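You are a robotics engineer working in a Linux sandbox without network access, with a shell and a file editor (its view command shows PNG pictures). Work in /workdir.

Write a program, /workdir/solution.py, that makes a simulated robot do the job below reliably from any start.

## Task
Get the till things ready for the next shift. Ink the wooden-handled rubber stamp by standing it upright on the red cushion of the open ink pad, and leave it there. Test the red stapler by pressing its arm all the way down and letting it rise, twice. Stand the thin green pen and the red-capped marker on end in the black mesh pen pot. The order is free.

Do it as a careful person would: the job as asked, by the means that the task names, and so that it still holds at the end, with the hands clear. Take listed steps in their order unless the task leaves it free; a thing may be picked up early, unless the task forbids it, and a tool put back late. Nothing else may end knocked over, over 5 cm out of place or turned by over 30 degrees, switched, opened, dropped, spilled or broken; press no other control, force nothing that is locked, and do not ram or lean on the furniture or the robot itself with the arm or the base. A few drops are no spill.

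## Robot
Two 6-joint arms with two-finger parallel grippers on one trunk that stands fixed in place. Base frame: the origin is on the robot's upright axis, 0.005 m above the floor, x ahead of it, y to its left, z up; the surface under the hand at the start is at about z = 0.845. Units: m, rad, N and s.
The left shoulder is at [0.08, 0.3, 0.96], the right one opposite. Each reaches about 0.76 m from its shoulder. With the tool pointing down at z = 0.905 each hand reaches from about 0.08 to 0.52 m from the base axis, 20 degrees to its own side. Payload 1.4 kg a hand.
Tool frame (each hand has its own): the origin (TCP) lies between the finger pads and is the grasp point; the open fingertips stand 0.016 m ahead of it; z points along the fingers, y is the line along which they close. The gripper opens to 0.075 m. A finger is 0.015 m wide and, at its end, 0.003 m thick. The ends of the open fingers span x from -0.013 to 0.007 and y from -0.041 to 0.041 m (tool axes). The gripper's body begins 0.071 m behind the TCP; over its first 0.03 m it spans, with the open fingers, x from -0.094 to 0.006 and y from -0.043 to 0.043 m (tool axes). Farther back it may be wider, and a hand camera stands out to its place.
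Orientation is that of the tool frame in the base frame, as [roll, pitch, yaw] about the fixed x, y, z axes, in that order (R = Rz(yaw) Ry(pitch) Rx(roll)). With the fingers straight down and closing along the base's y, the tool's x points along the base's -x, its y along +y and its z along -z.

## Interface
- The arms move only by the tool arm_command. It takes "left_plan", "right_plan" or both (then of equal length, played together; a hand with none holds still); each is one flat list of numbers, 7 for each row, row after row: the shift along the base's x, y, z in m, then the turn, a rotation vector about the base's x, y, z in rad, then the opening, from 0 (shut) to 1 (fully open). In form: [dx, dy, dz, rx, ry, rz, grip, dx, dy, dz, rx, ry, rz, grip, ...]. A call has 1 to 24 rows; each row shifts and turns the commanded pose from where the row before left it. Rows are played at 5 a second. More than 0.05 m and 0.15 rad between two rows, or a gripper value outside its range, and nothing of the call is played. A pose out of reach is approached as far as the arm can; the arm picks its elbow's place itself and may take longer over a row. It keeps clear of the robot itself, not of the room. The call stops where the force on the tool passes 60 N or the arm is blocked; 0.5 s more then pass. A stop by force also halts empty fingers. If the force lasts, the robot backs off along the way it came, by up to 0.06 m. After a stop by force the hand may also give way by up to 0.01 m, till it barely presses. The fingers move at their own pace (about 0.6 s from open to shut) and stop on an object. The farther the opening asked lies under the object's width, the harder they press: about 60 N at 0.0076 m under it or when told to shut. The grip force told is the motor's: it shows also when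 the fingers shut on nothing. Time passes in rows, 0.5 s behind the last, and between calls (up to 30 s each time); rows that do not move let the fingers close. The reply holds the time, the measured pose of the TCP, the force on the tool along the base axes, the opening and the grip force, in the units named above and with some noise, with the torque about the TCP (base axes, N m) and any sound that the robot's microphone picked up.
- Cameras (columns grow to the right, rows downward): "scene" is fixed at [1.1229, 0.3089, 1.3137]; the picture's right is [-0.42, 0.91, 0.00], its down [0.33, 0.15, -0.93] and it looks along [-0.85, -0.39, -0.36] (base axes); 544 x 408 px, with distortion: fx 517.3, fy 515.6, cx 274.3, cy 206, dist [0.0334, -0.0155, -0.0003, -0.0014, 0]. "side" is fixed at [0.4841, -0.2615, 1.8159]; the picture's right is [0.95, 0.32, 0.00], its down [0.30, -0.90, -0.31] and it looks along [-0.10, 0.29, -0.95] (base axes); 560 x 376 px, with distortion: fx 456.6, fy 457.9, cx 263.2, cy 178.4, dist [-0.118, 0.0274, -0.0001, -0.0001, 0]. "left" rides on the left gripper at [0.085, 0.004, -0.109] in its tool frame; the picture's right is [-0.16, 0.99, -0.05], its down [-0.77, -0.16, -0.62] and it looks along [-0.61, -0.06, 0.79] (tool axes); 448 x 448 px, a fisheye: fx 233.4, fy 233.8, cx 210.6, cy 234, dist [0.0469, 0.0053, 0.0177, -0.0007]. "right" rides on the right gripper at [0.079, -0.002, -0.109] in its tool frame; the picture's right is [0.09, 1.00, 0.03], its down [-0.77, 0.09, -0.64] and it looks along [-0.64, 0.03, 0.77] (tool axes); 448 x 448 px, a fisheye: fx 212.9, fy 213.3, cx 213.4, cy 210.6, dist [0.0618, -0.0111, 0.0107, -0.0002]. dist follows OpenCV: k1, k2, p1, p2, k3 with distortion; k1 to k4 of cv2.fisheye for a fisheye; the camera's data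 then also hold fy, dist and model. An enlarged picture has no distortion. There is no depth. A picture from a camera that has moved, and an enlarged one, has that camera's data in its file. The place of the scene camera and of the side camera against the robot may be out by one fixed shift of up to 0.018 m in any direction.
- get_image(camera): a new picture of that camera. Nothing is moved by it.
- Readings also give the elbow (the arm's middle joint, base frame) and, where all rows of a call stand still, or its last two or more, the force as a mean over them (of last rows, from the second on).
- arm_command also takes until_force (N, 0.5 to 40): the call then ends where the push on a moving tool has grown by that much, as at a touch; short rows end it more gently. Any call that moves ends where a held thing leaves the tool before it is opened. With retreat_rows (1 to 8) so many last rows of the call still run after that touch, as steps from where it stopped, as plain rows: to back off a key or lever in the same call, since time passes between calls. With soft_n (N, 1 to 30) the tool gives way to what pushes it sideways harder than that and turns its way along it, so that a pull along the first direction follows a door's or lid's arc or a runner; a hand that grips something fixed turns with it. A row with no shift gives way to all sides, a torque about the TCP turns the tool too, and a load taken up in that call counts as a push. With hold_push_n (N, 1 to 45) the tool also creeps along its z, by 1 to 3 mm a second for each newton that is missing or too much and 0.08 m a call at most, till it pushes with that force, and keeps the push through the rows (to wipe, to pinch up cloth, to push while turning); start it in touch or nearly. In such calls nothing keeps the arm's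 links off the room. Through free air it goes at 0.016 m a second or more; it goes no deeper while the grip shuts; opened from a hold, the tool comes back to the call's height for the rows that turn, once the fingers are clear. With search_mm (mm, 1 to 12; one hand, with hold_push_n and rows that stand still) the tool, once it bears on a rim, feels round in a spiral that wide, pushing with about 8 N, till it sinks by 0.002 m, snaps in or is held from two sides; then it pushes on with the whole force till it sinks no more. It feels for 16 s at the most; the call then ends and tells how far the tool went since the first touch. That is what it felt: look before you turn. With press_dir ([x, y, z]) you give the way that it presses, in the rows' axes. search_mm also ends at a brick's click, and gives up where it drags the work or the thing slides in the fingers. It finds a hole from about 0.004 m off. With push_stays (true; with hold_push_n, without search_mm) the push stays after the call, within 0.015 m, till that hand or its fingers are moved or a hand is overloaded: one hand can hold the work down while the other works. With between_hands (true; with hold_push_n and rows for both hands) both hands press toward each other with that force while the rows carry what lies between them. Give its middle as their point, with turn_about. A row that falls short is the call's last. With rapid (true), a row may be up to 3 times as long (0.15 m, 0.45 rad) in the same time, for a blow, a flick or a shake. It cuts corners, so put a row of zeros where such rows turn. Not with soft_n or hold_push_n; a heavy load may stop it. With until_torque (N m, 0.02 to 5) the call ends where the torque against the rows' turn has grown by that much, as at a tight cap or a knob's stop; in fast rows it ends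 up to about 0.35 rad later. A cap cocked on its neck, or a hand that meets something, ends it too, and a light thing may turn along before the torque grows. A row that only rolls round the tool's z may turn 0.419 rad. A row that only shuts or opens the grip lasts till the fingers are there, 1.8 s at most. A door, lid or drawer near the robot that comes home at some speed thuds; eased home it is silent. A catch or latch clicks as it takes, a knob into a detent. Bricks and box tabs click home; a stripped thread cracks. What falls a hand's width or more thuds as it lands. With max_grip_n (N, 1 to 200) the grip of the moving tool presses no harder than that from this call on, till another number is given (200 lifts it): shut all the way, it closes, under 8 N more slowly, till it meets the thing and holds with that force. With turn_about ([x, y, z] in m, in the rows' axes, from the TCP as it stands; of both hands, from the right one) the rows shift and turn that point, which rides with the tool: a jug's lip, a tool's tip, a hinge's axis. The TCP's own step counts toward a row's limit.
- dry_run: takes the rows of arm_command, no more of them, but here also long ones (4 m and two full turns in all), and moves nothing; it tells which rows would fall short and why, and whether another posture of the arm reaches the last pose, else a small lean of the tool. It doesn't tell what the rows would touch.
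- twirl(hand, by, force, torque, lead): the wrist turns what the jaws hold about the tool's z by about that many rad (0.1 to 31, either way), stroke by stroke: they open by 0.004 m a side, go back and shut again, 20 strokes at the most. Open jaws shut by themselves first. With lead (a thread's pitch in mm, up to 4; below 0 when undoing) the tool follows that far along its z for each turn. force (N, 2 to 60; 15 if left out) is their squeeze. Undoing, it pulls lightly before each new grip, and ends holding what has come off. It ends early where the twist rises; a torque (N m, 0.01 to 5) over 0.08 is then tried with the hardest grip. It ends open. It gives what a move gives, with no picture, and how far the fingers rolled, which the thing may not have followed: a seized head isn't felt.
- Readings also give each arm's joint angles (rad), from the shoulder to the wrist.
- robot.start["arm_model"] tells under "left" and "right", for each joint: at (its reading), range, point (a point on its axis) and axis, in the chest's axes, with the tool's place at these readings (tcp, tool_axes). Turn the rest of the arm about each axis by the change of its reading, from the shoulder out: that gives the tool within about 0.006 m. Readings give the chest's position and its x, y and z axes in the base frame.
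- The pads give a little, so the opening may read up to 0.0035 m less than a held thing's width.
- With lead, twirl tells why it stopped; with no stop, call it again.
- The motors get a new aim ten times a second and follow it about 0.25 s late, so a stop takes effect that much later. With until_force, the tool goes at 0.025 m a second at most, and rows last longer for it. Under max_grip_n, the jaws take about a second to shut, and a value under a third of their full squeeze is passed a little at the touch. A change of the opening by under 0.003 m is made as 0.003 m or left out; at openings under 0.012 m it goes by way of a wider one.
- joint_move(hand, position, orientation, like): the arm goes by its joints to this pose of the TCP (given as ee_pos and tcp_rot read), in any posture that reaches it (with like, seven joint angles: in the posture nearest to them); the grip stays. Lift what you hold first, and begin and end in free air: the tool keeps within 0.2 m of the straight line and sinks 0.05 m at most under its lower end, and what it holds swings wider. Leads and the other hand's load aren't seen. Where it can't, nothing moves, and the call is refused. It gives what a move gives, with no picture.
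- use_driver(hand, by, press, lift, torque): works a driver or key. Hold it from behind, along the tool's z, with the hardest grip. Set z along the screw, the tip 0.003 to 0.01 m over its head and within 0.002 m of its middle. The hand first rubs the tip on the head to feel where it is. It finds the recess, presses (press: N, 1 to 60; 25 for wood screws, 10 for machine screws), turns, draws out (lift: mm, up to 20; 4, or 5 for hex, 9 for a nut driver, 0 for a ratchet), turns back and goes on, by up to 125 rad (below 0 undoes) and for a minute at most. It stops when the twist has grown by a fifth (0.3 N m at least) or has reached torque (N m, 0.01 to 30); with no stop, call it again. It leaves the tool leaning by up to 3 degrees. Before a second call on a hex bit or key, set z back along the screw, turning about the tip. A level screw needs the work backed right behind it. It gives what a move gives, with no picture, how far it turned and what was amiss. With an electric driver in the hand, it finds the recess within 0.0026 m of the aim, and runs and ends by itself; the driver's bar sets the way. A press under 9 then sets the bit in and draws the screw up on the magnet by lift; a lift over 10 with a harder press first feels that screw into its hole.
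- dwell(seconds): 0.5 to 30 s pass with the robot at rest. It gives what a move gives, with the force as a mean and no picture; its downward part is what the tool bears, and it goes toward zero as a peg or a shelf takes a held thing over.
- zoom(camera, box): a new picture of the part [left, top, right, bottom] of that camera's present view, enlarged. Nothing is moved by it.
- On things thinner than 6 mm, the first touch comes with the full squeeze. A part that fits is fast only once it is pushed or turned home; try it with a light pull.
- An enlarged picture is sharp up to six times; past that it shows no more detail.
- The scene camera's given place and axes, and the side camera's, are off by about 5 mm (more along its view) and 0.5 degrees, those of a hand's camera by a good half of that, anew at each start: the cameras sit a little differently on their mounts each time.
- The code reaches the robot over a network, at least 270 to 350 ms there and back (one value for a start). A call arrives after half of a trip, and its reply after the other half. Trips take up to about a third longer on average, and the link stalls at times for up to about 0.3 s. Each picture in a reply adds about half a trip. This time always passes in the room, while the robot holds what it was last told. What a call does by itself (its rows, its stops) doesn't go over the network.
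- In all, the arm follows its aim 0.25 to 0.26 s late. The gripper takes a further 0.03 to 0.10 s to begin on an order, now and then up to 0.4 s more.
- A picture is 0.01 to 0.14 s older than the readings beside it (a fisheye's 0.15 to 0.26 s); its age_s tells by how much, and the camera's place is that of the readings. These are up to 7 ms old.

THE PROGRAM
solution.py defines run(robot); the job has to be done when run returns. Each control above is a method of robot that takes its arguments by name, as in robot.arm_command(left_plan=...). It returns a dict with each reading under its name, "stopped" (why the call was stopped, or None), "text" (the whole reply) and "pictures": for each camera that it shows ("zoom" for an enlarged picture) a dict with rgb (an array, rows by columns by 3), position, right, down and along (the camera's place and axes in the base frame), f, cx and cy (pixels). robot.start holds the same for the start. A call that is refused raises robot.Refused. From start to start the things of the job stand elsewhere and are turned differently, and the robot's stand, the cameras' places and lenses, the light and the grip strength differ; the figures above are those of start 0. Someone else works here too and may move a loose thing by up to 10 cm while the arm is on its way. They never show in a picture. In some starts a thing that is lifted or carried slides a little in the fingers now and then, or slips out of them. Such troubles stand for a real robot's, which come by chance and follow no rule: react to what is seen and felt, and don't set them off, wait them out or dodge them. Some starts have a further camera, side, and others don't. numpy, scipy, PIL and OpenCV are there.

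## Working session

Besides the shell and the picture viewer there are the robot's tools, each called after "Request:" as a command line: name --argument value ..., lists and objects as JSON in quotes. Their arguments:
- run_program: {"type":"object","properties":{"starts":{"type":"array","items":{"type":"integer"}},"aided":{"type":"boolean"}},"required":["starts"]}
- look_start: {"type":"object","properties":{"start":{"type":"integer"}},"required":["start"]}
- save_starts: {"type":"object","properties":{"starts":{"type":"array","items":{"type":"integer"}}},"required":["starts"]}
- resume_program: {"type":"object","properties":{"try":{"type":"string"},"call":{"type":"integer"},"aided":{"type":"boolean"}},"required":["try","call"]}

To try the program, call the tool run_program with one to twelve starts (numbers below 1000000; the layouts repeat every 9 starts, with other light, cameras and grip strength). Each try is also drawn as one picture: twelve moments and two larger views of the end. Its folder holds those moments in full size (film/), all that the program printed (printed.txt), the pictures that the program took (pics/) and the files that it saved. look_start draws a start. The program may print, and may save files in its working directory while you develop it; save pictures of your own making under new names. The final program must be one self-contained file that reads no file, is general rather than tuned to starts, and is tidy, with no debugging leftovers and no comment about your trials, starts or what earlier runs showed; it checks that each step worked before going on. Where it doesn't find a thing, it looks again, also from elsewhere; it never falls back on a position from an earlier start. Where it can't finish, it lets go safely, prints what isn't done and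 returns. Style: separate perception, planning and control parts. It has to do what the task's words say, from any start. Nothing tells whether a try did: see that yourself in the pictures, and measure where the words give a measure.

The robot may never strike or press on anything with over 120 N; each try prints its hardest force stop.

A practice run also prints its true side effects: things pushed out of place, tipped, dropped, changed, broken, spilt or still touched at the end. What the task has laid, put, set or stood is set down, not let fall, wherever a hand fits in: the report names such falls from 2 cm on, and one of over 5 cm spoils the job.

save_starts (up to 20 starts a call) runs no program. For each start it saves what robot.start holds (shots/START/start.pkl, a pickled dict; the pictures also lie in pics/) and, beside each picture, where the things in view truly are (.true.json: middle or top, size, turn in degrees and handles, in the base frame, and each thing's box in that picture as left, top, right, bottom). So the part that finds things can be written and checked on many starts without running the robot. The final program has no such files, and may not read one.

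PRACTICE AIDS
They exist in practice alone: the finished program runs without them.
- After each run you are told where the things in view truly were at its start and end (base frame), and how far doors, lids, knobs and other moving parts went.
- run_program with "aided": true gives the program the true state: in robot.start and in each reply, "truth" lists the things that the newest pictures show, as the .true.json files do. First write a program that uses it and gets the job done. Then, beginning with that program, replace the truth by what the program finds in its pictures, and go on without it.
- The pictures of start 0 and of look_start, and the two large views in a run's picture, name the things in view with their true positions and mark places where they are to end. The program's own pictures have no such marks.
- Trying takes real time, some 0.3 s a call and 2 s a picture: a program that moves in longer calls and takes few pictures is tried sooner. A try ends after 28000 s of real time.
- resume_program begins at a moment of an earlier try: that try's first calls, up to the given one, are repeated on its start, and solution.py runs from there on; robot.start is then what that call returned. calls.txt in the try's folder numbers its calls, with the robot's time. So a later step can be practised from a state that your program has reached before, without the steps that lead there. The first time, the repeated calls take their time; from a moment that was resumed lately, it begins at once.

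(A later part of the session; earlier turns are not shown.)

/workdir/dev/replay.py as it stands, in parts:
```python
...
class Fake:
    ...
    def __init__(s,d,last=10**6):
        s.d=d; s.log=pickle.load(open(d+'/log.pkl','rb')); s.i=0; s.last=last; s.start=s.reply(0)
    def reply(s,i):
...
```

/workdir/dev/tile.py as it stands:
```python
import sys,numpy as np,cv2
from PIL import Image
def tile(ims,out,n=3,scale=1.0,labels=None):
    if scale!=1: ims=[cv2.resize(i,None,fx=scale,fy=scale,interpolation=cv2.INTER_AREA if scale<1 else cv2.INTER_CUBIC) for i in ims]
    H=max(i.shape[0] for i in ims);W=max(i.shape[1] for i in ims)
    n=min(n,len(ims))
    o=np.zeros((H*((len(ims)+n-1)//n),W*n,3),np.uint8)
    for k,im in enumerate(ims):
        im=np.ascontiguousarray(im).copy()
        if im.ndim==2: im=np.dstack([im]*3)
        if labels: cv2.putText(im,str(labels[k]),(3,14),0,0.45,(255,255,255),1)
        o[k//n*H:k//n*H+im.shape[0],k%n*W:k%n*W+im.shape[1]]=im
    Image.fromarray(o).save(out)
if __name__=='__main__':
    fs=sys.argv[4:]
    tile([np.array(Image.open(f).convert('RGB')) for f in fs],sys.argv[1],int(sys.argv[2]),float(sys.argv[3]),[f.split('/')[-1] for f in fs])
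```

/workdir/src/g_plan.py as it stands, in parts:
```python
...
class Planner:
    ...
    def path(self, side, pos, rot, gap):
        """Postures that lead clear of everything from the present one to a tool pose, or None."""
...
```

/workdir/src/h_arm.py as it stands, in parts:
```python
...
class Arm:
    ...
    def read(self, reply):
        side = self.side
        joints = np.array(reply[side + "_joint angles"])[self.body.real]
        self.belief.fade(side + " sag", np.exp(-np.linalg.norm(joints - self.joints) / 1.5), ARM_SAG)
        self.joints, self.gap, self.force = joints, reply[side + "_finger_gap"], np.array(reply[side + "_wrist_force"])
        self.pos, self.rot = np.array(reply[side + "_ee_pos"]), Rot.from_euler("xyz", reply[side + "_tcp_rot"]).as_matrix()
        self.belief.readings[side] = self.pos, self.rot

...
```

Request:
run_program --starts '[0,3]' --aided true

```text
start 0: the program ran to its end; ended at 98 s after 72 calls; force stops 0; side effects: none; picture: runs/008_start0/film.png
truly, at the start (base frame, m): rubber stamp middle [0.62, 0.058, 0.884], turned -76.0 degrees; ink pad top [0.53, 0.216, 0.859], turned -105.0 degrees; pen middle [0.455, -0.028, 0.85], turned -82.0 degrees; pen pot middle [0.613, -0.167, 0.894], turned -99.0 degrees; stapler arm middle [0.42, 0.125, 0.889], turned to -0.0 degrees (shut 0.0, open 9.0); marker pen middle [0.447, -0.15, 0.854], turned -22.0 degrees; front blue clip middle [0.378, -0.41, 0.9], turned to 160.0 degrees (shut 0.0, open 160.0); ink pad middle [0.565, 0.207, 0.853], turned -105.0 degrees; stapler middle [0.419, 0.125, 0.862], turned -21.0 degrees; stapled receipt bundle middle [0.505, -0.442, 0.86], turned -138.0 degrees; clear plastic box middle [0.457, -0.489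, 0.886], turned -135.0 degrees; back blue clip middle [0.536, -0.568, 0.9], turned to 160.0 degrees (shut 0.0, open 160.0); binder clip middle [0.735, 0.024, 0.86], turned -10.0 degrees
truly, at the end (base frame, m): rubber stamp middle [0.62, 0.058, 0.884], turned -76.0 degrees; ink pad top [0.53, 0.216, 0.859], turned -105.0 degrees; pen middle [0.455, -0.028, 0.85], turned -82.0 degrees; pen pot middle [0.613, -0.167, 0.894], turned -99.0 degrees; stapler arm middle [0.421, 0.125, 0.889], turned to -0.0 degrees (shut 0.0, open 9.0); marker pen middle [0.447, -0.15, 0.854], turned -22.0 degrees; stapler middle [0.419, 0.125, 0.862], turned -21.0 degrees; ink pad middle [0.565, 0.207, 0.853], turned -105.0 degrees; front blue clip middle [0.378, -0.41, 0.9], turned to 160.0 degrees (shut 0.0, open 160.0); stapled receipt bundle middle [0.505, -0.442, 0.86], turned -138.0 degrees; binder clip middle [0.735, 0.024, 0.86], turned -10.0 degrees; clear plastic box middle [0.457, -0.489, 0.886], turned -135.0 degrees; voucher card middle [0.741, -0.083, 0.845], turned -115.0 degrees
truly, parts that move: stapler arm turns from 0 (shut) to 9 (open) degrees: -0 at the start, -0 to 9 on the way, -0 at the end; front blue clip turns from 0 (shut) to 160 (open) degrees: 160 at the start, 160 to 160 on the way, 160 at the end; back blue clip turns from 0 (shut) to 160 (open) degrees: 160 at the start, 160 to 160 on the way, 160 at the end
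n the row's line, as far along as the tool got
[62 t82] up [-0.957 -0.477 18.068] [-0.4  0.4 -1.9]
[63] stopped: stopped in row 8 (left hand): the force on the tool changed by as much as was asked; the commanded pose now lies on the row's line, as far along as the tool got
[63 t85] touch 8 True
[63 t85] touch [-1.071 -0.696  1.851] [1.  0.  0.5]
t: 84.6
left_ee_pos: [0.3735, 0.1394, 0.9261]
left_tcp_rot: [-3.121, 0.148, 2.712]
left_wrist_force: [1.0, 0.0, 0.5]
left_torque: [0.03, 0.01, -0.03]
left_finger_gap: 0.0
left_gripper_force: 0.0
left_joint angles: [0.461, 0.351, 0.0, 1.611, 1.03, 1.555, 0.033]
left_elbow: [0.1592, 0.2511, 1.2081]
right_ee_pos: [0.3479, -0.1846, 1.0562]
right_tcp_rot: [3.141, 0.426, -2.754]
right_wrist_force: [0.0, 0.2, -0.5]
right_torque: [-0.02, 0.0, -0.03]
right_finger_gap: 0.0752
right_gripper_force: 0.3
right_joint angles: [0.38, -0.044, 0.0, 1.576, 1.183, 1.569, -0.007]
right_elbow: [0.068, -0.2969, 1.2238]
left joints allow a turn about the tool's z of: [2.094, -2.094]
chest position: [0.0001, 0.0001, 0.9602]
chest axes: [[1.0, 0.0, 0.0], [0.0, 1.0, 0.0], [0.0, 0.0, 1.0]]
stopped in row 8 (left hand): the force on the tool changed by as much as was asked; the commanded pose now lies on the row's line, as far along as the tool got
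[64 t86] up [-0.081 -0.41  15.939] [-1.7  1.3 -2.2]
[65 t87] near [ 1.413 -1.119  6.631] [ 2.7 -1.   1.2]
[66 t89] push [ 0.805 -0.829  0.722] [ 2.3 -0.8  9.5]
t: 89.2
left_ee_pos: [0.3754, 0.1393, 0.925]
left_tcp_rot: [-3.124, 0.173, 2.712]
left_wrist_force: [2.3, -0.8, 9.5]
left_mean force: [3.22, -1.39, 7.63]
left_torque: [0.02, 0.05, -0.01]
left_finger_g
[67 t92] push [-1.004 -0.041 -7.989] [-1.7  0.6 20.7]
t: 91.6
left_ee_pos: [0.3736, 0.1401, 0.9163]
left_tcp_rot: [-3.122, 0.192, 2.714]
left_wrist_force: [-1.7, 0.6, 20.7]
left_mean force: [1.17, -0.63, 17.7]
left_torque: [0.09, 0.06, -0.03]
left_finger
[68 t94] push [ -5.013   1.147 -25.2  ] [-7.   3.3 35.6]
t: 94.0
left_ee_pos: [0.3696, 0.1413, 0.8991]
left_tcp_rot: [-3.123, 0.183, 2.714]
left_wrist_force: [-7.0, 3.3, 35.6]
left_mean force: [-3.83, 1.89, 30.33]
left_torque: [0.21, 0.06, -0.01]
left_finge
{'name': 'stapler arm', 'centre': [0.419, 0.125, 0.879], 'handles': [[0.375, 0.142, 0.888]], 'moves': 'turns', 'axis': [-0.36, -0.93, 0.0], 'pivot': [0.479, 0.102, 0.871], 'now': 9.0, 'shut_open': [0.0, 9.0]}
[71 t96] up [ 0.172  0.426 -8.219] [-5.7  3.  18.7]
[72 t98] up [ 3.762 -1.387  5.67 ] [-7.   3.6 -3.1]
cpu 20 calls 72 robot time 98.1

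start 3: the program ran to its end; ended at 100 s after 72 calls; force stops 0; side effects: stapler arm is still touched; picture: runs/008_start3/film.png
truly, at the start (base frame, m): rubber stamp middle [0.643, 0.101, 0.88], turned -75.0 degrees; ink pad top [0.608, 0.235, 0.855], turned -106.0 degrees; pen middle [0.517, -0.031, 0.846], turned -89.0 degrees; pen pot middle [0.662, -0.148, 0.888], turned -101.0 degrees; stapler arm middle [0.484, 0.075, 0.885], turned to -0.0 degrees (shut 0.0, open 9.0); marker pen middle [0.527, -0.142, 0.85], turned -17.0 degrees; stapled receipt bundle middle [0.506, -0.436, 0.857], turned -73.0 degrees; clear plastic box middle [0.529, -0.499, 0.882], turned -70.0 degrees; front blue clip middle [0.424, -0.538, 0.896], turned to 160.0 degrees (shut 0.0, open 160.0); ink pad middle [0.643, 0.225, 0.849], turned -106.0 degrees; stapler middle [0.483, 0.074, 0.859], turned 18.0 degrees; back blue clip middle [0.634, -0.461, 0.896], turned to 160.0 degrees (shut 0.0, open 160.0); binder clip middle [0.761, 0.059, 0.849], turned -61.0 degrees
truly, at the end (base frame, m): rubber stamp middle [0.643, 0.101, 0.88], turned -75.0 degrees; ink pad top [0.608, 0.235, 0.855], turned -106.0 degrees; pen middle [0.517, -0.031, 0.846], turned -89.0 degrees; pen pot middle [0.662, -0.148, 0.888], turned -101.0 degrees; stapler arm middle [0.485, 0.075, 0.885], turned to -0.0 degrees (shut 0.0, open 9.0); marker pen middle [0.527, -0.142, 0.85], turned -17.0 degrees; stapler middle [0.483, 0.074, 0.859], turned 18.0 degrees; ink pad middle [0.643, 0.225, 0.849], turned -106.0 degrees; binder clip middle [0.761, 0.059, 0.849], turned -61.0 degrees; stapled receipt bundle middle [0.506, -0.436, 0.857], turned -73.0 degrees; front blue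 clip middle [0.424, -0.538, 0.896], turned to 160.0 degrees (shut 0.0, open 160.0); clear plastic box middle [0.529, -0.499, 0.882], turned -70.0 degrees; back blue clip middle [0.634, -0.461, 0.896], turned to 160.0 degrees (shut 0.0, open 160.0)
truly, parts that move: stapler arm turns from 0 (shut) to 9 (open) degrees: -0 at the start, -0 to 6.9 on the way, -0 at the end; front blue clip turns from 0 (shut) to 160 (open) degrees: 160 at the start, 160 to 160 on the way, 160 at the end; back blue clip turns from 0 (shut) to 160 (open) degrees: 160 at the start, 160 to 160 on the way, 160 at the end
 on the row's line, as far along as the tool got
[62 t83] up [ 1.09  -0.158 14.264] [ 0.2 -0.8 -1.4]
[63] stopped: stopped in row 8 (left hand): the force on the tool changed by as much as was asked; the commanded pose now lies on the row's line, as far along as the tool got
[63 t86] touch 8 True
[63 t86] touch [-1.476  0.984  1.679] [ 0.  -0.4  0.3]
t: 85.6
left_ee_pos: [0.4369, 0.0613, 0.9206]
left_tcp_rot: [3.092, 0.192, 2.253]
left_wrist_force: [0.0, -0.4, 0.3]
left_torque: [0.0, 0.03, -0.02]
left_finger_gap: 0.0002
left_gripper_force: 0.1
left_joint angles: [0.59, 0.688, 0.0, 1.121, 1.136, 1.562, -0.293]
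left_elbow: [0.216, 0.196, 1.1639]
right_ee_pos: [0.3503, -0.1842, 1.0621]
right_tcp_rot: [3.142, 0.443, -2.763]
right_wrist_force: [1.1, 0.2, -0.1]
right_torque: [0.01, 0.0, -0.01]
right_finger_gap: 0.075
right_gripper_force: 0.1
right_joint angles: [0.38, -0.044, 0.0, 1.555, 1.187, 1.571, 0.002]
right_elbow: [0.068, -0.297, 1.2241]
left joints allow a turn about the tool's z of: [1.745, -2.443]
chest position: [-0.0001, 0.0, 0.96]
chest axes: [[1.0, 0.0, 0.0], [0.0, 1.0, 0.0], [0.0, 0.0, 1.0]]
stopped in row 8 (left hand): the force on the tool changed by as much as was asked; the commanded pose now lies on the row's line, as far along as the tool got
[64 t87] up [ 0.758 -0.874 22.694] [-11.    6.8  -3.4]
[65 t88] near [ 0.975 -0.154  4.351] [ 0.3 -0.7  1.4]
[66 t90] push [ 1.585 -0.641  0.926] [ 4.8 -3.8  9.3]
t: 90.5
left_ee_pos: [0.4399, 0.0596, 0.92]
left_tcp_rot: [3.093, 0.194, 2.257]
left_wrist_force: [4.8, -3.8, 9.3]
left_mean force: [5.5, -4.2, 8.56]
left_torque: [0.03, 0.12, -0.04]
left_finger_gap: 
[67 t93] push [ 0.111 -0.91  -6.538] [ 0.9 -2.3 18.9]
t: 92.9
left_ee_pos: [0.4384, 0.0593, 0.9126]
left_tcp_rot: [3.086, 0.224, 2.255]
left_wrist_force: [0.9, -2.3, 18.9]
left_mean force: [2.47, -2.69, 16.93]
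left_torque: [0.1, 0.14, 0.0]
left_finger_ga
[68 t95] push [ -2.171  -1.288 -20.483] [-6.6  2.9 30.8]
t: 95.4
left_ee_pos: [0.4361, 0.0589, 0.8987]
left_tcp_rot: [3.084, 0.234, 2.252]
left_wrist_force: [-6.6, 2.9, 30.8]
left_mean force: [-3.31, 0.78, 26.41]
left_torque: [0.1, 0.09, -0.09]
left_finger_
{'name': 'stapler arm', 'centre': [0.483, 0.074, 0.878], 'handles': [[0.439, 0.06, 0.889]], 'moves': 'turns', 'axis': [0.32, -0.95, 0.0], 'pivot': [0.543, 0.094, 0.867], 'now': 6.9, 'shut_open': [0.0, 9.0]}
[71 t98] up [ 0.662 -1.147 -7.065] [-8.5  3.4 17.5]
[72 t100] up [ 2.682 -0.323  0.785] [-7.7  2.7  2.7]
cpu 17 calls 72 robot time 99.6
```

```bash
cd /workdir && grep -v "^left\|^right\|^chest\|^t:" runs/008_start0/printed.txt | cut -c1-170 | head -150; echo; grep  "^\[" runs/008_start3/printed.txt | cut -c1-120
```

```text
[1 t1] path left 0.6728 0 2
[3 t5] path right 0.4826 0 2
    fit #7 le fingers s0.64 v1.00 z2.4 vote 0.14 size 1.000 
    fit #8 ri fingers s0.73 v1.00 z1.1 vote 0.23 size 1.000 
    fit #5 si pad s0.98 v1.00 z1.2 vote 0.48 size 1.017 err [-6.7 -5.5  9.1] yaw 0.6
    fit #6 sc pad s0.98 v1.00 z1.1 vote 0.48 size 1.018 err [-7.7 -0.8  5.6] yaw 0.9
    fit #7 le pad s0.98 v1.00 z1.2 vote 0.48 size 1.017 err [-6.3  1.4  2.6] yaw 1.0
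    fit #8 ri pad s0.59 v1.00 z0.7 vote 0.09 size 1.020 err [-7.2 -1.   1.6] yaw 1.0
   guess pad [0.524 0.215 0.848] 79 vote 1.54
[8 t8] find pad True 2
    fit #5 si marker s0.96 v1.00 z0.3 vote 0.46 size 1.008 err [-6.6 -1.7  1.7] yaw 0.5
    fit #6 sc marker s0.91 v1.00 z0.8 vote 0.41 size 0.998 err [-6.2 -1.4  2. ] yaw 0.5
    fit #7 le marker s0.91 v1.00 z0.5 vote 0.41 size 0.996 err [-5.8 -1.7  2.7] yaw 0.6
    fit #8 ri marker s0.94 v1.00 z1.5 vote 0.44 size 0.991 err [-4.8  1.6  2.4] yaw 0.4
   guess marker [ 0.439 -0.151  0.855] -20 vote 1.71
    fit #5 si marker s0.75 v0.83 z0.2 vote 0.21 size 1.006 err [-43.   12.6   1.6] yaw -179.4
    fit #6 sc marker s0.62 v1.00 z0.6 vote 0.12 size 0.999 err [-42.   12.4   1.7] yaw -179.4
    fit #7 le marker s0.57 v1.00 z0.4 vote 0.07 size 0.992 err [-41.6  12.4   2. ] yaw -179.5
    fit #8 ri marker s0.60 v1.00 z1.4 vote 0.10 size 0.983 err [-40.9  15.9   1. ] yaw -179.5
   guess marker [ 0.402 -0.138  0.855] 160 vote 0.50
[8 t8] find marker True 5
    fit #5 si stapler s0.98 v1.00 z1.0 vote 0.48 size 1.060 err [-3.   1.4  3.9] yaw 0.3
    fit #6 sc stapler s0.65 v1.00 z4.6 vote 0.14 size 1.081 err [-1.2 -1.3  4.4] yaw 0.5
    fit #7 le stapler s0.83 v1.00 z1.8 vote 0.33 size 1.080 err [ 1.3 -1.5  5.4] yaw 0.3
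    fit #8 ri stapler s0.83 v1.00 z1.4 vote 0.33 size 1.077 err [ 2.5 -2.   6.7] yaw 0.3
   guess stapler [0.416 0.128 0.847] -23 vote 1.28
    fit #5 si stapler s0.91 v1.00 z0.9 vote 0.41 size 1.047 err [-2.6  1.4  3.6] yaw 174.8
    fit #6 sc stapler s0.12 v1.00 z0.6 vote -0.38 size 1.043 err [-2.   1.3  3.5] yaw 174.8
    fit #7 le stapler s0.14 v1.00 z1.4 vote -0.36 size 1.049 err [-3.8 -0.1  4.4] yaw 175.3
    fit #8 ri stapler s0.21 v1.00 z2.0 vote -0.29 size 1.057 err [-2.9  1.2  6.7] yaw 174.7
   guess stapler [0.413 0.129 0.847] 157 vote -0.61
[8 t8] find stapler True 9
    fit #5 si stamp s0.93 v1.00 z1.7 vote 0.43 size 0.970 err [-0.3  2.1  2.2] yaw -1.1
    fit #6 sc stamp s0.60 v1.00 z2.1 vote 0.10 size 0.985 err [-1.7  1.   5.2] yaw -1.2
    fit #7 le stamp s0.76 v1.00 z1.0 vote 0.26 size 0.989 err [-2.5  1.   5.1] yaw -1.0
    fit #8 ri stamp s0.76 v0.49 z0.3 vote 0.13 size 0.988 err [-2.3  0.9  5. ] yaw -1.1
   guess stamp [0.618 0.058 0.85 ] 105 vote 0.91
    fit #5 si stamp s0.66 v1.00 z0.8 vote 0.16 size 1.010 err [224.6 -68.2   5.7] yaw -27.1
    fit #7 le stamp s0.00 v1.00 z0.7 vote -0.50 size 1.014 err [224.4 -68.2   5.6] yaw -27.1
   guess stamp [ 0.849 -0.01   0.85 ] 82 vote -0.24
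[8 t8] find stamp True 14
    fit #5 si pen s0.86 v1.00 z0.4 vote 0.36 size 1.010 err [-1.4 -1.9  5.5] yaw 0.4
    fit #6 sc pen s0.81 v1.00 z0.7 vote 0.31 size 0.993 err [-1.7 -0.5  5.2] yaw 0.4
    fit #7 le pen s0.85 v1.00 z1.4 vote 0.35 size 0.995 err [-1.1 -0.1  5.5] yaw -0.1
    fit #8 ri pen s0.89 v1.00 z0.5 vote 0.39 size 0.991 err [-1.  -0.5  5.4] yaw -0.2
   guess pen [ 0.453 -0.03   0.855] -84 vote 1.41
    fit #5 si pen s0.69 v1.00 z0.3 vote 0.19 size 1.004 err [-7.4 40.   5.4] yaw -179.9
    fit #6 sc pen s0.82 v0.93 z0.6 vote 0.30 size 0.993 err [-7.7 40.9  5.2] yaw -179.9
    fit #7 le pen s0.73 v0.98 z1.3 vote 0.23 size 0.997 err [-6.9 41.3  5.5] yaw 179.8
    fit #8 ri pen s0.81 v1.00 z0.6 vote 0.31 size 0.991 err [-6.5 40.7  5.4] yaw 179.5
   guess pen [0.448 0.01  0.855] 96 vote 1.03
    fit #5 si pen s0.70 v1.00 z0.1 vote 0.20 size 1.001 err [-7.7 40.9  5.4] yaw -179.9
    fit #6 sc pen s0.82 v0.93 z0.4 vote 0.29 size 0.993 err [-7.9 41.6  5.2] yaw -179.8
    fit #7 le pen s0.74 v0.98 z1.4 vote 0.23 size 0.999 err [-7.  41.8  5.5] yaw 180.0
    fit #8 ri pen s0.82 v1.00 z0.6 vote 0.32 size 0.993 err [-6.7 41.2  5.5] yaw 179.6
   guess pen [0.447 0.015 0.855] 97 vote 1.04
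    fit #5 si pen s0.86 v1.00 z0.3 vote 0.36 size 1.009 err [-1.4 -1.9  5.5] yaw 0.4
    fit #6 sc pen s0.81 v1.00 z0.7 vote 0.31 size 0.993 err [-1.7 -0.5  5.2] yaw 0.3
    fit #7 le pen s0.85 v1.00 z1.4 vote 0.35 size 0.993 err [-1.1 -0.1  5.5] yaw -0.0
    fit #8 ri pen s0.88 v1.00 z0.4 vote 0.38 size 0.990 err [-0.9 -0.4  5.4] yaw -0.2
   guess pen [ 0.452 -0.024  0.855] -83 vote 1.40
[8 t8] find pen True 15
    fit #5 si pot s0.79 v1.00 z0.5 vote 0.29 size 0.988 err [-2.9 -1.8  4.3] yaw 0.0
    fit #6 sc pot s0.92 v1.00 z2.1 vote 0.42 size 0.983 err [-2.5 -1.2  3.3] yaw -0.0
    fit #7 le pot s0.85 v0.33 z0.5 vote 0.11 size 0.983 err [-2.5 -1.2  3.4] yaw -0.0
    fit #8 ri pot s0.75 v0.82 z0.9 vote 0.21 size 0.983 err [-2.1 -1.2  3. ] yaw -0.0
   guess pot [ 0.611 -0.168  0.85 ] 0 vote 1.03
[8 t8] find pot True 19
    fit #9 sc pad s0.99 v1.00 z2.0 vote 0.49 size 1.005 err [-0.9  0.5  3.8] yaw 0.7
    fit #10 si pad s0.99 v1.00 z3.0 vote 0.49 size 1.003 err [-0.4  0.5  3.2] yaw 0.6
    fit #11 sc marker s0.51 v1.00 z0.5 vote 0.01 size 0.991 err [-1.   1.9  3.8] yaw 0.1
    fit #12 si marker s0.90 v1.00 z1.5 vote 0.40 size 0.990 err [-0.6  0.7  3.5] yaw 0.4
    fit #13 sc stapler s0.63 v1.00 z1.0 vote 0.13 size 1.074 err [ 3.4 -1.9  5.8] yaw 0.8
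    fit #14 si stapler s0.87 v1.00 z1.5 vote 0.37 size 1.068 err [ 3.4 -1.8  5.8] yaw 0.4
    fit #15 sc stamp s0.56 v1.00 z0.6 vote 0.06 size 0.996 err [-0.9  0.6  4.3] yaw -0.7
    fit #16 si stamp s0.74 v1.00 z1.2 vote 0.24 size 0.990 err [-0.3  0.7  4.3] yaw -1.1
    fit #17 sc pen s0.83 v1.00 z1.3 vote 0.33 size 0.978 err [1.1 0.7 4.3] yaw 0.2
    fit #18 si pen s0.91 v1.00 z0.8 vote 0.41 size 0.978 err [0.7 0.3 4.3] yaw 0.2
    fit #19 sc pot s0.83 v1.00 z1.7 vote 0.33 size 0.988 err [-0.6  0.4  3. ] yaw -0.0
    fit #20 si pot s0.82 v1.00 z2.4 vote 0.32 size 0.988 err [-1.2 -1.2  2.7] yaw 0.0
[20 t8] path left 0.3951 0 2
    fit #22 le fingers s0.87 v1.00 z0.9 vote 0.37 size 1.000 
    fit #22 le stapler s0.97 v1.00 z0.9 vote 0.47 size 1.067 err [ 3.9 -3.   5.7] yaw 0.4
    fit #22 le pad s0.99 v0.71 z1.6 vote 0.35 size 1.003 err [-0.  -1.1  3.1] yaw 0.5
    fit #22 le stamp s0.74 v1.00 z1.1 vote 0.24 size 0.991 err [-0.7 -0.2  4.4] yaw -1.0
    fit #22 le marker s0.84 v0.80 z1.2 vote 0.27 size 0.989 err [-0.3  0.2  3.9] yaw 0.5
[24 t44] above [ 0.451  0.268 14.998] [-1.6  0.9  0.9]
[25 t45] 0 [ 0.848  0.164 12.595] [-2.3  1.8  0.7]
[26 t46] 1 [ 1.246 -0.24  10.192] [-0.7  0.6  2.1]
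[27 t47] 2 [ 1.243 -0.444  7.388] [-0.2  1.1  0.9]
[28 t48] 3 [ 1.44  -0.547  4.085] [-0.1  0.7  1.9]
[29 t49] 4 [ 1.137 -0.252  1.581] [-0.7  1.3  1.7]
[30 t50] 5 [ 1.237 -0.351  1.381] [ 0.  -0.6  4.2]
[31 t51] 6 [ 1.237 -0.351  1.281] [ 2.6 -1.8  6.2]
[32 t52] 7 [ 1.134 -0.456  1.177] [ 5.1 -1.3  9.1]
[33 t53] 8 [ 0.933 -0.256  0.977] [ 3.1 -1.3  9.7]
[34 t54] 9 [ 0.93  -0.061  0.873] [ 2.6 -0.9 11.7]
[35 t55] 10 [ 0.829 -0.463 -0.229] [ 2.8  1.2 12.6]
[36 t56] 11 [ 0.627 -0.264 -1.03 ] [ 1.7 -0.5 13. ]
[37 t57] 12 [ 0.326 -0.066 -2.332] [ 2.1 -0.7 13.7]
[38 t58] 13 [ 0.124 -0.168 -3.234] [ 2.7  0.  15.2]
[39 t59] 14 [-0.177  0.33  -4.236] [ 0.4 -0.3 15.5]
[40 t60] 15 [-0.28   0.326 -4.539] [-0.3  0.6 16.6]
[41 t61] 16 [-0.481  0.324 -5.441] [-0.5  0.2 18.2]
[42 t62] 17 [-0.883  0.322 -6.943] [-0.2  0.6 18.9]
[43 t63] 18 [-0.785  0.219 -7.545] [-1.2  0.4 20.7]
[44 t64] 19 [-1.085  0.219 -8.146] [-1.3  1.  21. ]
[45 t65] 20 [-1.287  0.216 -9.548] [-0.3  1.5 22.2]
[46 t66] 21 [ -1.688   0.115 -10.649] [-0.9  0.6 23.3]
[47 t67] 22 [ -1.489   0.514 -11.35 ] [-2.1  1.8 23.1]
[48 t68] 23 [ -1.89    0.412 -12.451] [-2.5  0.7 26.3]
[49 t69] 24 [ -2.091   0.711 -13.453] [-1.3  2.2 27.7]
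[50 t70] 25 [ -1.893   0.909 -14.355] [-2.4  1.7 27.6]
[51 t71] 26 [ -2.294   0.807 -16.256] [-4.   2.  27.6]
[52 t72] 27 [ -2.896   1.105 -18.758] [-3.4  2.1 29.5]
[53 t73] 28 [ -3.297   1.603 -20.16 ] [-3.9  0.4 30.2]
[54 t74] 29 [ -4.098   1.201 -21.162] [-4.4  2.4 30.3]
{'name': 'stapler arm', 'centre': [0.419, 0.125, 0.881], 'handles': [[0.376, 0.142, 0.891]], 'moves': 'turns', 'axis': [-0.36, -0.93, 0.0], 'pivot': [0.479, 0.102, 0.871]
[57 t76] up [ 0.373 -0.138 -5.197] [-4.6  2.6 14.1]
[58 t77] up [ 1.467 -0.845  0.697] [-4.9  3.   4. ]
[59] stopped: stopped in row 2 (left hand): the force on the tool changed by as much as was asked; the commanded pose now lies on the row's line, as far along as the tool
[59 t78] touch 3 True
[59 t78] touch [0.263 0.249 1.392] [-3.6  2.9 -0.6]
stopped in row 2 (left hand): the force on the tool changed by as much as was asked; the commanded pose now lies on the row's line, as far along as the tool got
[60 t80] up [ 2.755 -1.662 13.782] [ 5.2 -2.2  0.1]
[61] stopped: stopped in row 3 (left hand): the force on the tool changed by as much as was asked; the commanded pose now lies on the row's line, as far along as the tool
[61 t81] touch 5 True
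[61 t81] touch [ 3.65  -1.269  7.175] [ 4.5 -2.4  0.7]
stopped in row 3 (left hand): the force on the tool changed by as much as was asked; the commanded pose now lies on the row's line, as far along as the tool got
[62 t82] up [-0.957 -0.477 18.068] [-0.4  0.4 -1.9]
[63] stopped: stopped in row 8 (left hand): the force on the tool changed by as much as was asked; the commanded pose now lies on the row's line, as far along as the tool
[63 t85] touch 8 True
[63 t85] touch [-1.071 -0.696  1.851] [1.  0.  0.5]
stopped in row 8 (left hand): the force on the tool changed by as much as was asked; the commanded pose now lies on the row's line, as far along as the tool got
[64 t86] up [-0.081 -0.41  15.939] [-1.7  1.3 -2.2]
[65 t87] near [ 1.413 -1.119  6.631] [ 2.7 -1.   1.2]
[66 t89] push [ 0.805 -0.829  0.722] [ 2.3 -0.8  9.5]
[67 t92] push [-1.004 -0.041 -7.989] [-1.7  0.6 20.7]
[68 t94] push [ -5.013   1.147 -25.2  ] [-7.   3.3 35.6]
{'name': 'stapler arm', 'centre': [0.419, 0.125, 0.879], 'handles': [[0.375, 0.142, 0.888]], 'moves': 'turns', 'axis': [-0.36, -0.93, 0.0], 'pivot': [0.479, 0.102, 0.871]
[71 t96] up [ 0.172  0.426 -8.219] [-5.7  3.  18.7]
[72 t98] up [ 3.762 -1.387  5.67 ] [-7.   3.6 -3.1]
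cpu 20 calls 72 robot time 98.1

[1 t1] path left 0.6853 0 2
[3 t5] path right 0.6796 0 2
[8 t8] find pad True 2
[8 t8] find marker True 5
[8 t8] find stapler True 8
[8 t8] find stamp True 10
[8 t8] find pen True 12
[8 t8] find pot True 16
[20 t8] path left 0.9954 0 2
[24 t43] above [-0.642 -2.444 14.946] [-5.3  3.4 -0.7]
[25 t44] 0 [-0.932 -2.032 10.32 ] [ 0.8 -1.4  1.3]
[26 t45] 1 [-0.725 -2.224  7.604] [-0.2 -0.6  1.3]
[27 t46] 2 [-1.016 -2.113  3.381] [-5.4  4.  -0.7]
[28 t47] 3 [-0.613 -2.508  2.073] [0.4 0.4 2.2]
[29 t48] 4 [-0.612 -2.507  2.07 ] [ 4.6 -2.7  4.7]
[30 t49] 5 [-0.61  -2.505  1.865] [ 5.4 -5.   8.3]
[31 t50] 6 [-0.705 -2.499  1.653] [ 4.7 -4.9  8.6]
[32 t51] 7 [-0.701 -2.494  1.544] [ 5.3 -3.5  9.4]
[33 t52] 8 [-0.496 -2.489  1.333] [ 4.9 -3.2 10. ]
[34 t53] 9 [-0.493 -2.484  1.224] [ 4.7 -3.6 10.2]
[35 t54] 10 [-0.686 -2.576  0.907] [ 4.  -2.8 10.4]
[36 t55] 11 [-0.584 -2.772  0.2  ] [ 2.8 -2.3 12.8]
[37 t56] 12 [-0.778 -2.666 -0.514] [ 3.5 -3.8 14.2]
[38 t57] 13 [-0.874 -2.661 -1.224] [ 3.2 -2.5 13.5]
[39 t58] 14 [-1.07  -2.556 -2.033] [ 3.6 -3.4 14.4]
[40 t59] 15 [-1.166 -2.551 -2.443] [ 2.2 -2.7 16.1]
[41 t60] 16 [-1.263 -2.647 -2.952] [ 0.8 -2.2 16.4]
[42 t62] 17 [-1.461 -3.045 -3.656] [-0.1 -1.8 16.2]
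[43 t62] 18 [-1.559 -2.843 -4.461] [ 1.5 -2.2 18.3]
[44 t64] 19 [-1.855 -3.038 -5.17 ] [ 0.1 -1.1 17.9]
[45 t65] 20 [-1.952 -3.034 -5.678] [ 0.8 -1.  19.1]
[46 t66] 21 [-1.849 -2.83  -6.587] [-0.1 -1.  20.6]
[47 t67] 22 [-2.146 -3.026 -7.295] [ 0.  -1.2 20.6]
[48 t68] 23 [-2.042 -2.922 -7.903] [-1.2  0.  21.3]
[49 t69] 24 [-2.239 -3.118 -8.811] [-2.  -0.1 22.3]
[50 t70] 25 [-2.537 -3.115 -9.416] [-2.5  0.  22.9]
[51 t71] 26 [ -2.434  -3.211 -10.124] [-2.5 -0.5 24.1]
[52 t72] 27 [ -2.731  -3.308 -11.031] [-3.4  0.8 24.2]
[53 t73] 28 [ -2.529  -3.105 -11.737] [-2.2  0.  25.6]
[54 t74] 29 [ -2.726  -3.402 -12.344] [-4.1  1.2 25.6]
[57 t77] up [-0.459 -2.919 -4.113] [-3.4  0.6 15.2]
[58 t78] up [ 1.169 -1.785  0.518] [-9.   3.5  4.9]
[59] stopped: stopped in row 2 (left hand): the force on the tool changed by as much as was asked; the commanded pose no
[59 t79] touch 3 True
[59 t79] touch [-0.329 -1.882  2.212] [ 0.1 -0.9  0.8]
[60 t81] up [ 0.782 -0.968 13.684] [ 8.  -4.5  2. ]
[61] stopped: stopped in row 2 (left hand): the force on the tool changed by as much as was asked; the commanded pose no
[61 t82] touch 5 True
[61 t82] touch [ 0.484 -1.366 11.981] [ 0.4 -0.7  0. ]
[62 t83] up [ 1.09  -0.158 14.264] [ 0.2 -0.8 -1.4]
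[63] stopped: stopped in row 8 (left hand): the force on the tool changed by as much as was asked; the commanded pose no
[63 t86] touch 8 True
[63 t86] touch [-1.476  0.984  1.679] [ 0.  -0.4  0.3]
[64 t87] up [ 0.758 -0.874 22.694] [-11.    6.8  -3.4]
[65 t88] near [ 0.975 -0.154  4.351] [ 0.3 -0.7  1.4]
[66 t90] push [ 1.585 -0.641  0.926] [ 4.8 -3.8  9.3]
[67 t93] push [ 0.111 -0.91  -6.538] [ 0.9 -2.3 18.9]
[68 t95] push [ -2.171  -1.288 -20.483] [-6.6  2.9 30.8]
[71 t98] up [ 0.662 -1.147 -7.065] [-8.5  3.4 17.5]
[72 t100] up [ 2.682 -0.323  0.785] [-7.7  2.7  2.7]
```

```bash
cd /workdir && python dev/replay.py runs/008_start0 9 23 'sc |le ' dev/e3.py | tail -3
```

```text
[1 t1] path left 0.6728 0 2
[3 t5] path right 0.4826 0 2
cpu 0 calls 5 robot time 7.7Traceback (most recent call last):
  File "/workdir/dev/replay.py", line 44, in <module>
    try: g['run'](Fake(d,last))
         ~~~~~~~~^^^^^^^^^^^^^^
  File "/workdir/dev/trace.py", line 61, in run
    try: _run(_Recorder(robot))
         ~~~~^^^^^^^^^^^^^^^^^^
  File "dev/e3.py", line 12, in run
    views = eyes.overview()
  File "/workdir/src/f_eyes.py", line 96, in overview
    return [self.picture(camera) for camera in fixed] + [self.glance(side) for side in SIDES]
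            ~~~~~~~~~~~~^^^^^^^^
  File "/workdir/src/f_eyes.py", line 19, in picture
    view = View(camera, self.robot.get_image(camera=camera)["pictures"][camera])
                        ~~~~~~~~~~~~~~~~~~~~^^^^^^^^^^^^^^^
  File "/workdir/dev/trace.py", line 53, in call
    reply = getattr(self._robot, name)(**kw)
  File "/workdir/dev/replay.py", line 22, in call
    return s.reply(s.i)
           ~~~~~~~^^^^^
  File "/workdir/dev/replay.py", line 15, in reply
    for c,p in r['pictures'].items(): p['rgb']=np.array(Image.open(f'{s.d}/pics/{i:03d}_{c}.png').convert('RGB'))
                                                        ~~~~~~~~~~^^^^^^^^^^^^^^^^^^^^^^^^^^^^^^^
    fp = builtins.open(filename, "rb")
FileNotFoundError: [Errno 2] No such file or directory: 'runs/008_start0/pics/005_side.png'
```

View /workdir/dev/v/r.png

```text
The path /workdir/dev/v/r.png does not exist. Please provide a valid path.
```

```bash
cd /workdir && ls runs/008_start0/pics | grep png | tr '\n' ' '; head -12 runs/008_start0/calls.txt; cat runs/008_start0/pics/006_side.json; df -h . | tail -1; du -sh runs/008_start0
```

```text
000_left.png 000_right.png 000_scene.png 000_side.png 006_side.png 007_scene.png 008_left.png 009_right.png 010_zoom.png 012_zoom.png 013_zoom.png 014_zoom.png 015_zoom.png 016_zoom.png 017_zoom.png 018_zoom.png 019_zoom.png 020_zoom.png 021_zoom.png 023_zoom.png 025_left.png 064_zoom.png 065_zoom.png 082_zoom.png 083_zoom.png 1 1.3 s arm_command
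2 3.8 s arm_command
3 5.2 s arm_command
4 7.7 s arm_command
5 8.0 s get_image
6 8.4 s get_image
7 8.9 s get_image
8 9.5 s get_image
9 27.9 s zoom
10 28.4 s zoom
11 28.9 s zoom
12 29.4 s zoom
{"position": [0.4841, -0.2615, 1.8159], "right": [0.9478, 0.3187, 0.0], "down": [0.3035, -0.9026, -0.3054], "along": [-0.0973, 0.2895, -0.9522], "f": 456.6, "cx": 263.2, "cy": 178.4, "fy": 457.9, "dist": [-0.118, 0.0274, -0.0001, -0.0001, 0], "model": "radial", "age_s": 0.078}/dev/vda        252G  1.9G   80G   3% /
12M	runs/008_start0
```

```bash
cd /workdir && python - <<'EOF'
s=open('dev/replay.py').read()
s=s.replace("s.i=0; s.last=last;","s.i=0; s.last=last; s.files=iter(sorted((f for f in glob.glob(d+'/pics/*.png') if '/000_' not in f.split('pics')[-1]),key=lambda f:int(os.path.basename(f).split('_')[0])));")
s=s.replace("Image.open(f'{s.d}/pics/{i:03d}_{c}.png')","Image.open(next(s.files) if i else f'{s.d}/pics/000_{c}.png')")
open('dev/replay.py','w').write(s)
EOF
python dev/replay.py runs/008_start0 9 23 'sc |le ' dev/e3.py | tail -3
```

```text
    fit #22 le marker s0.84 v0.80 z1.2 vote 0.27 size 0.989 err [-0.3  0.2  3.9] yaw 0.5
cpu 19 calls 24 robot time 42.2
end
```

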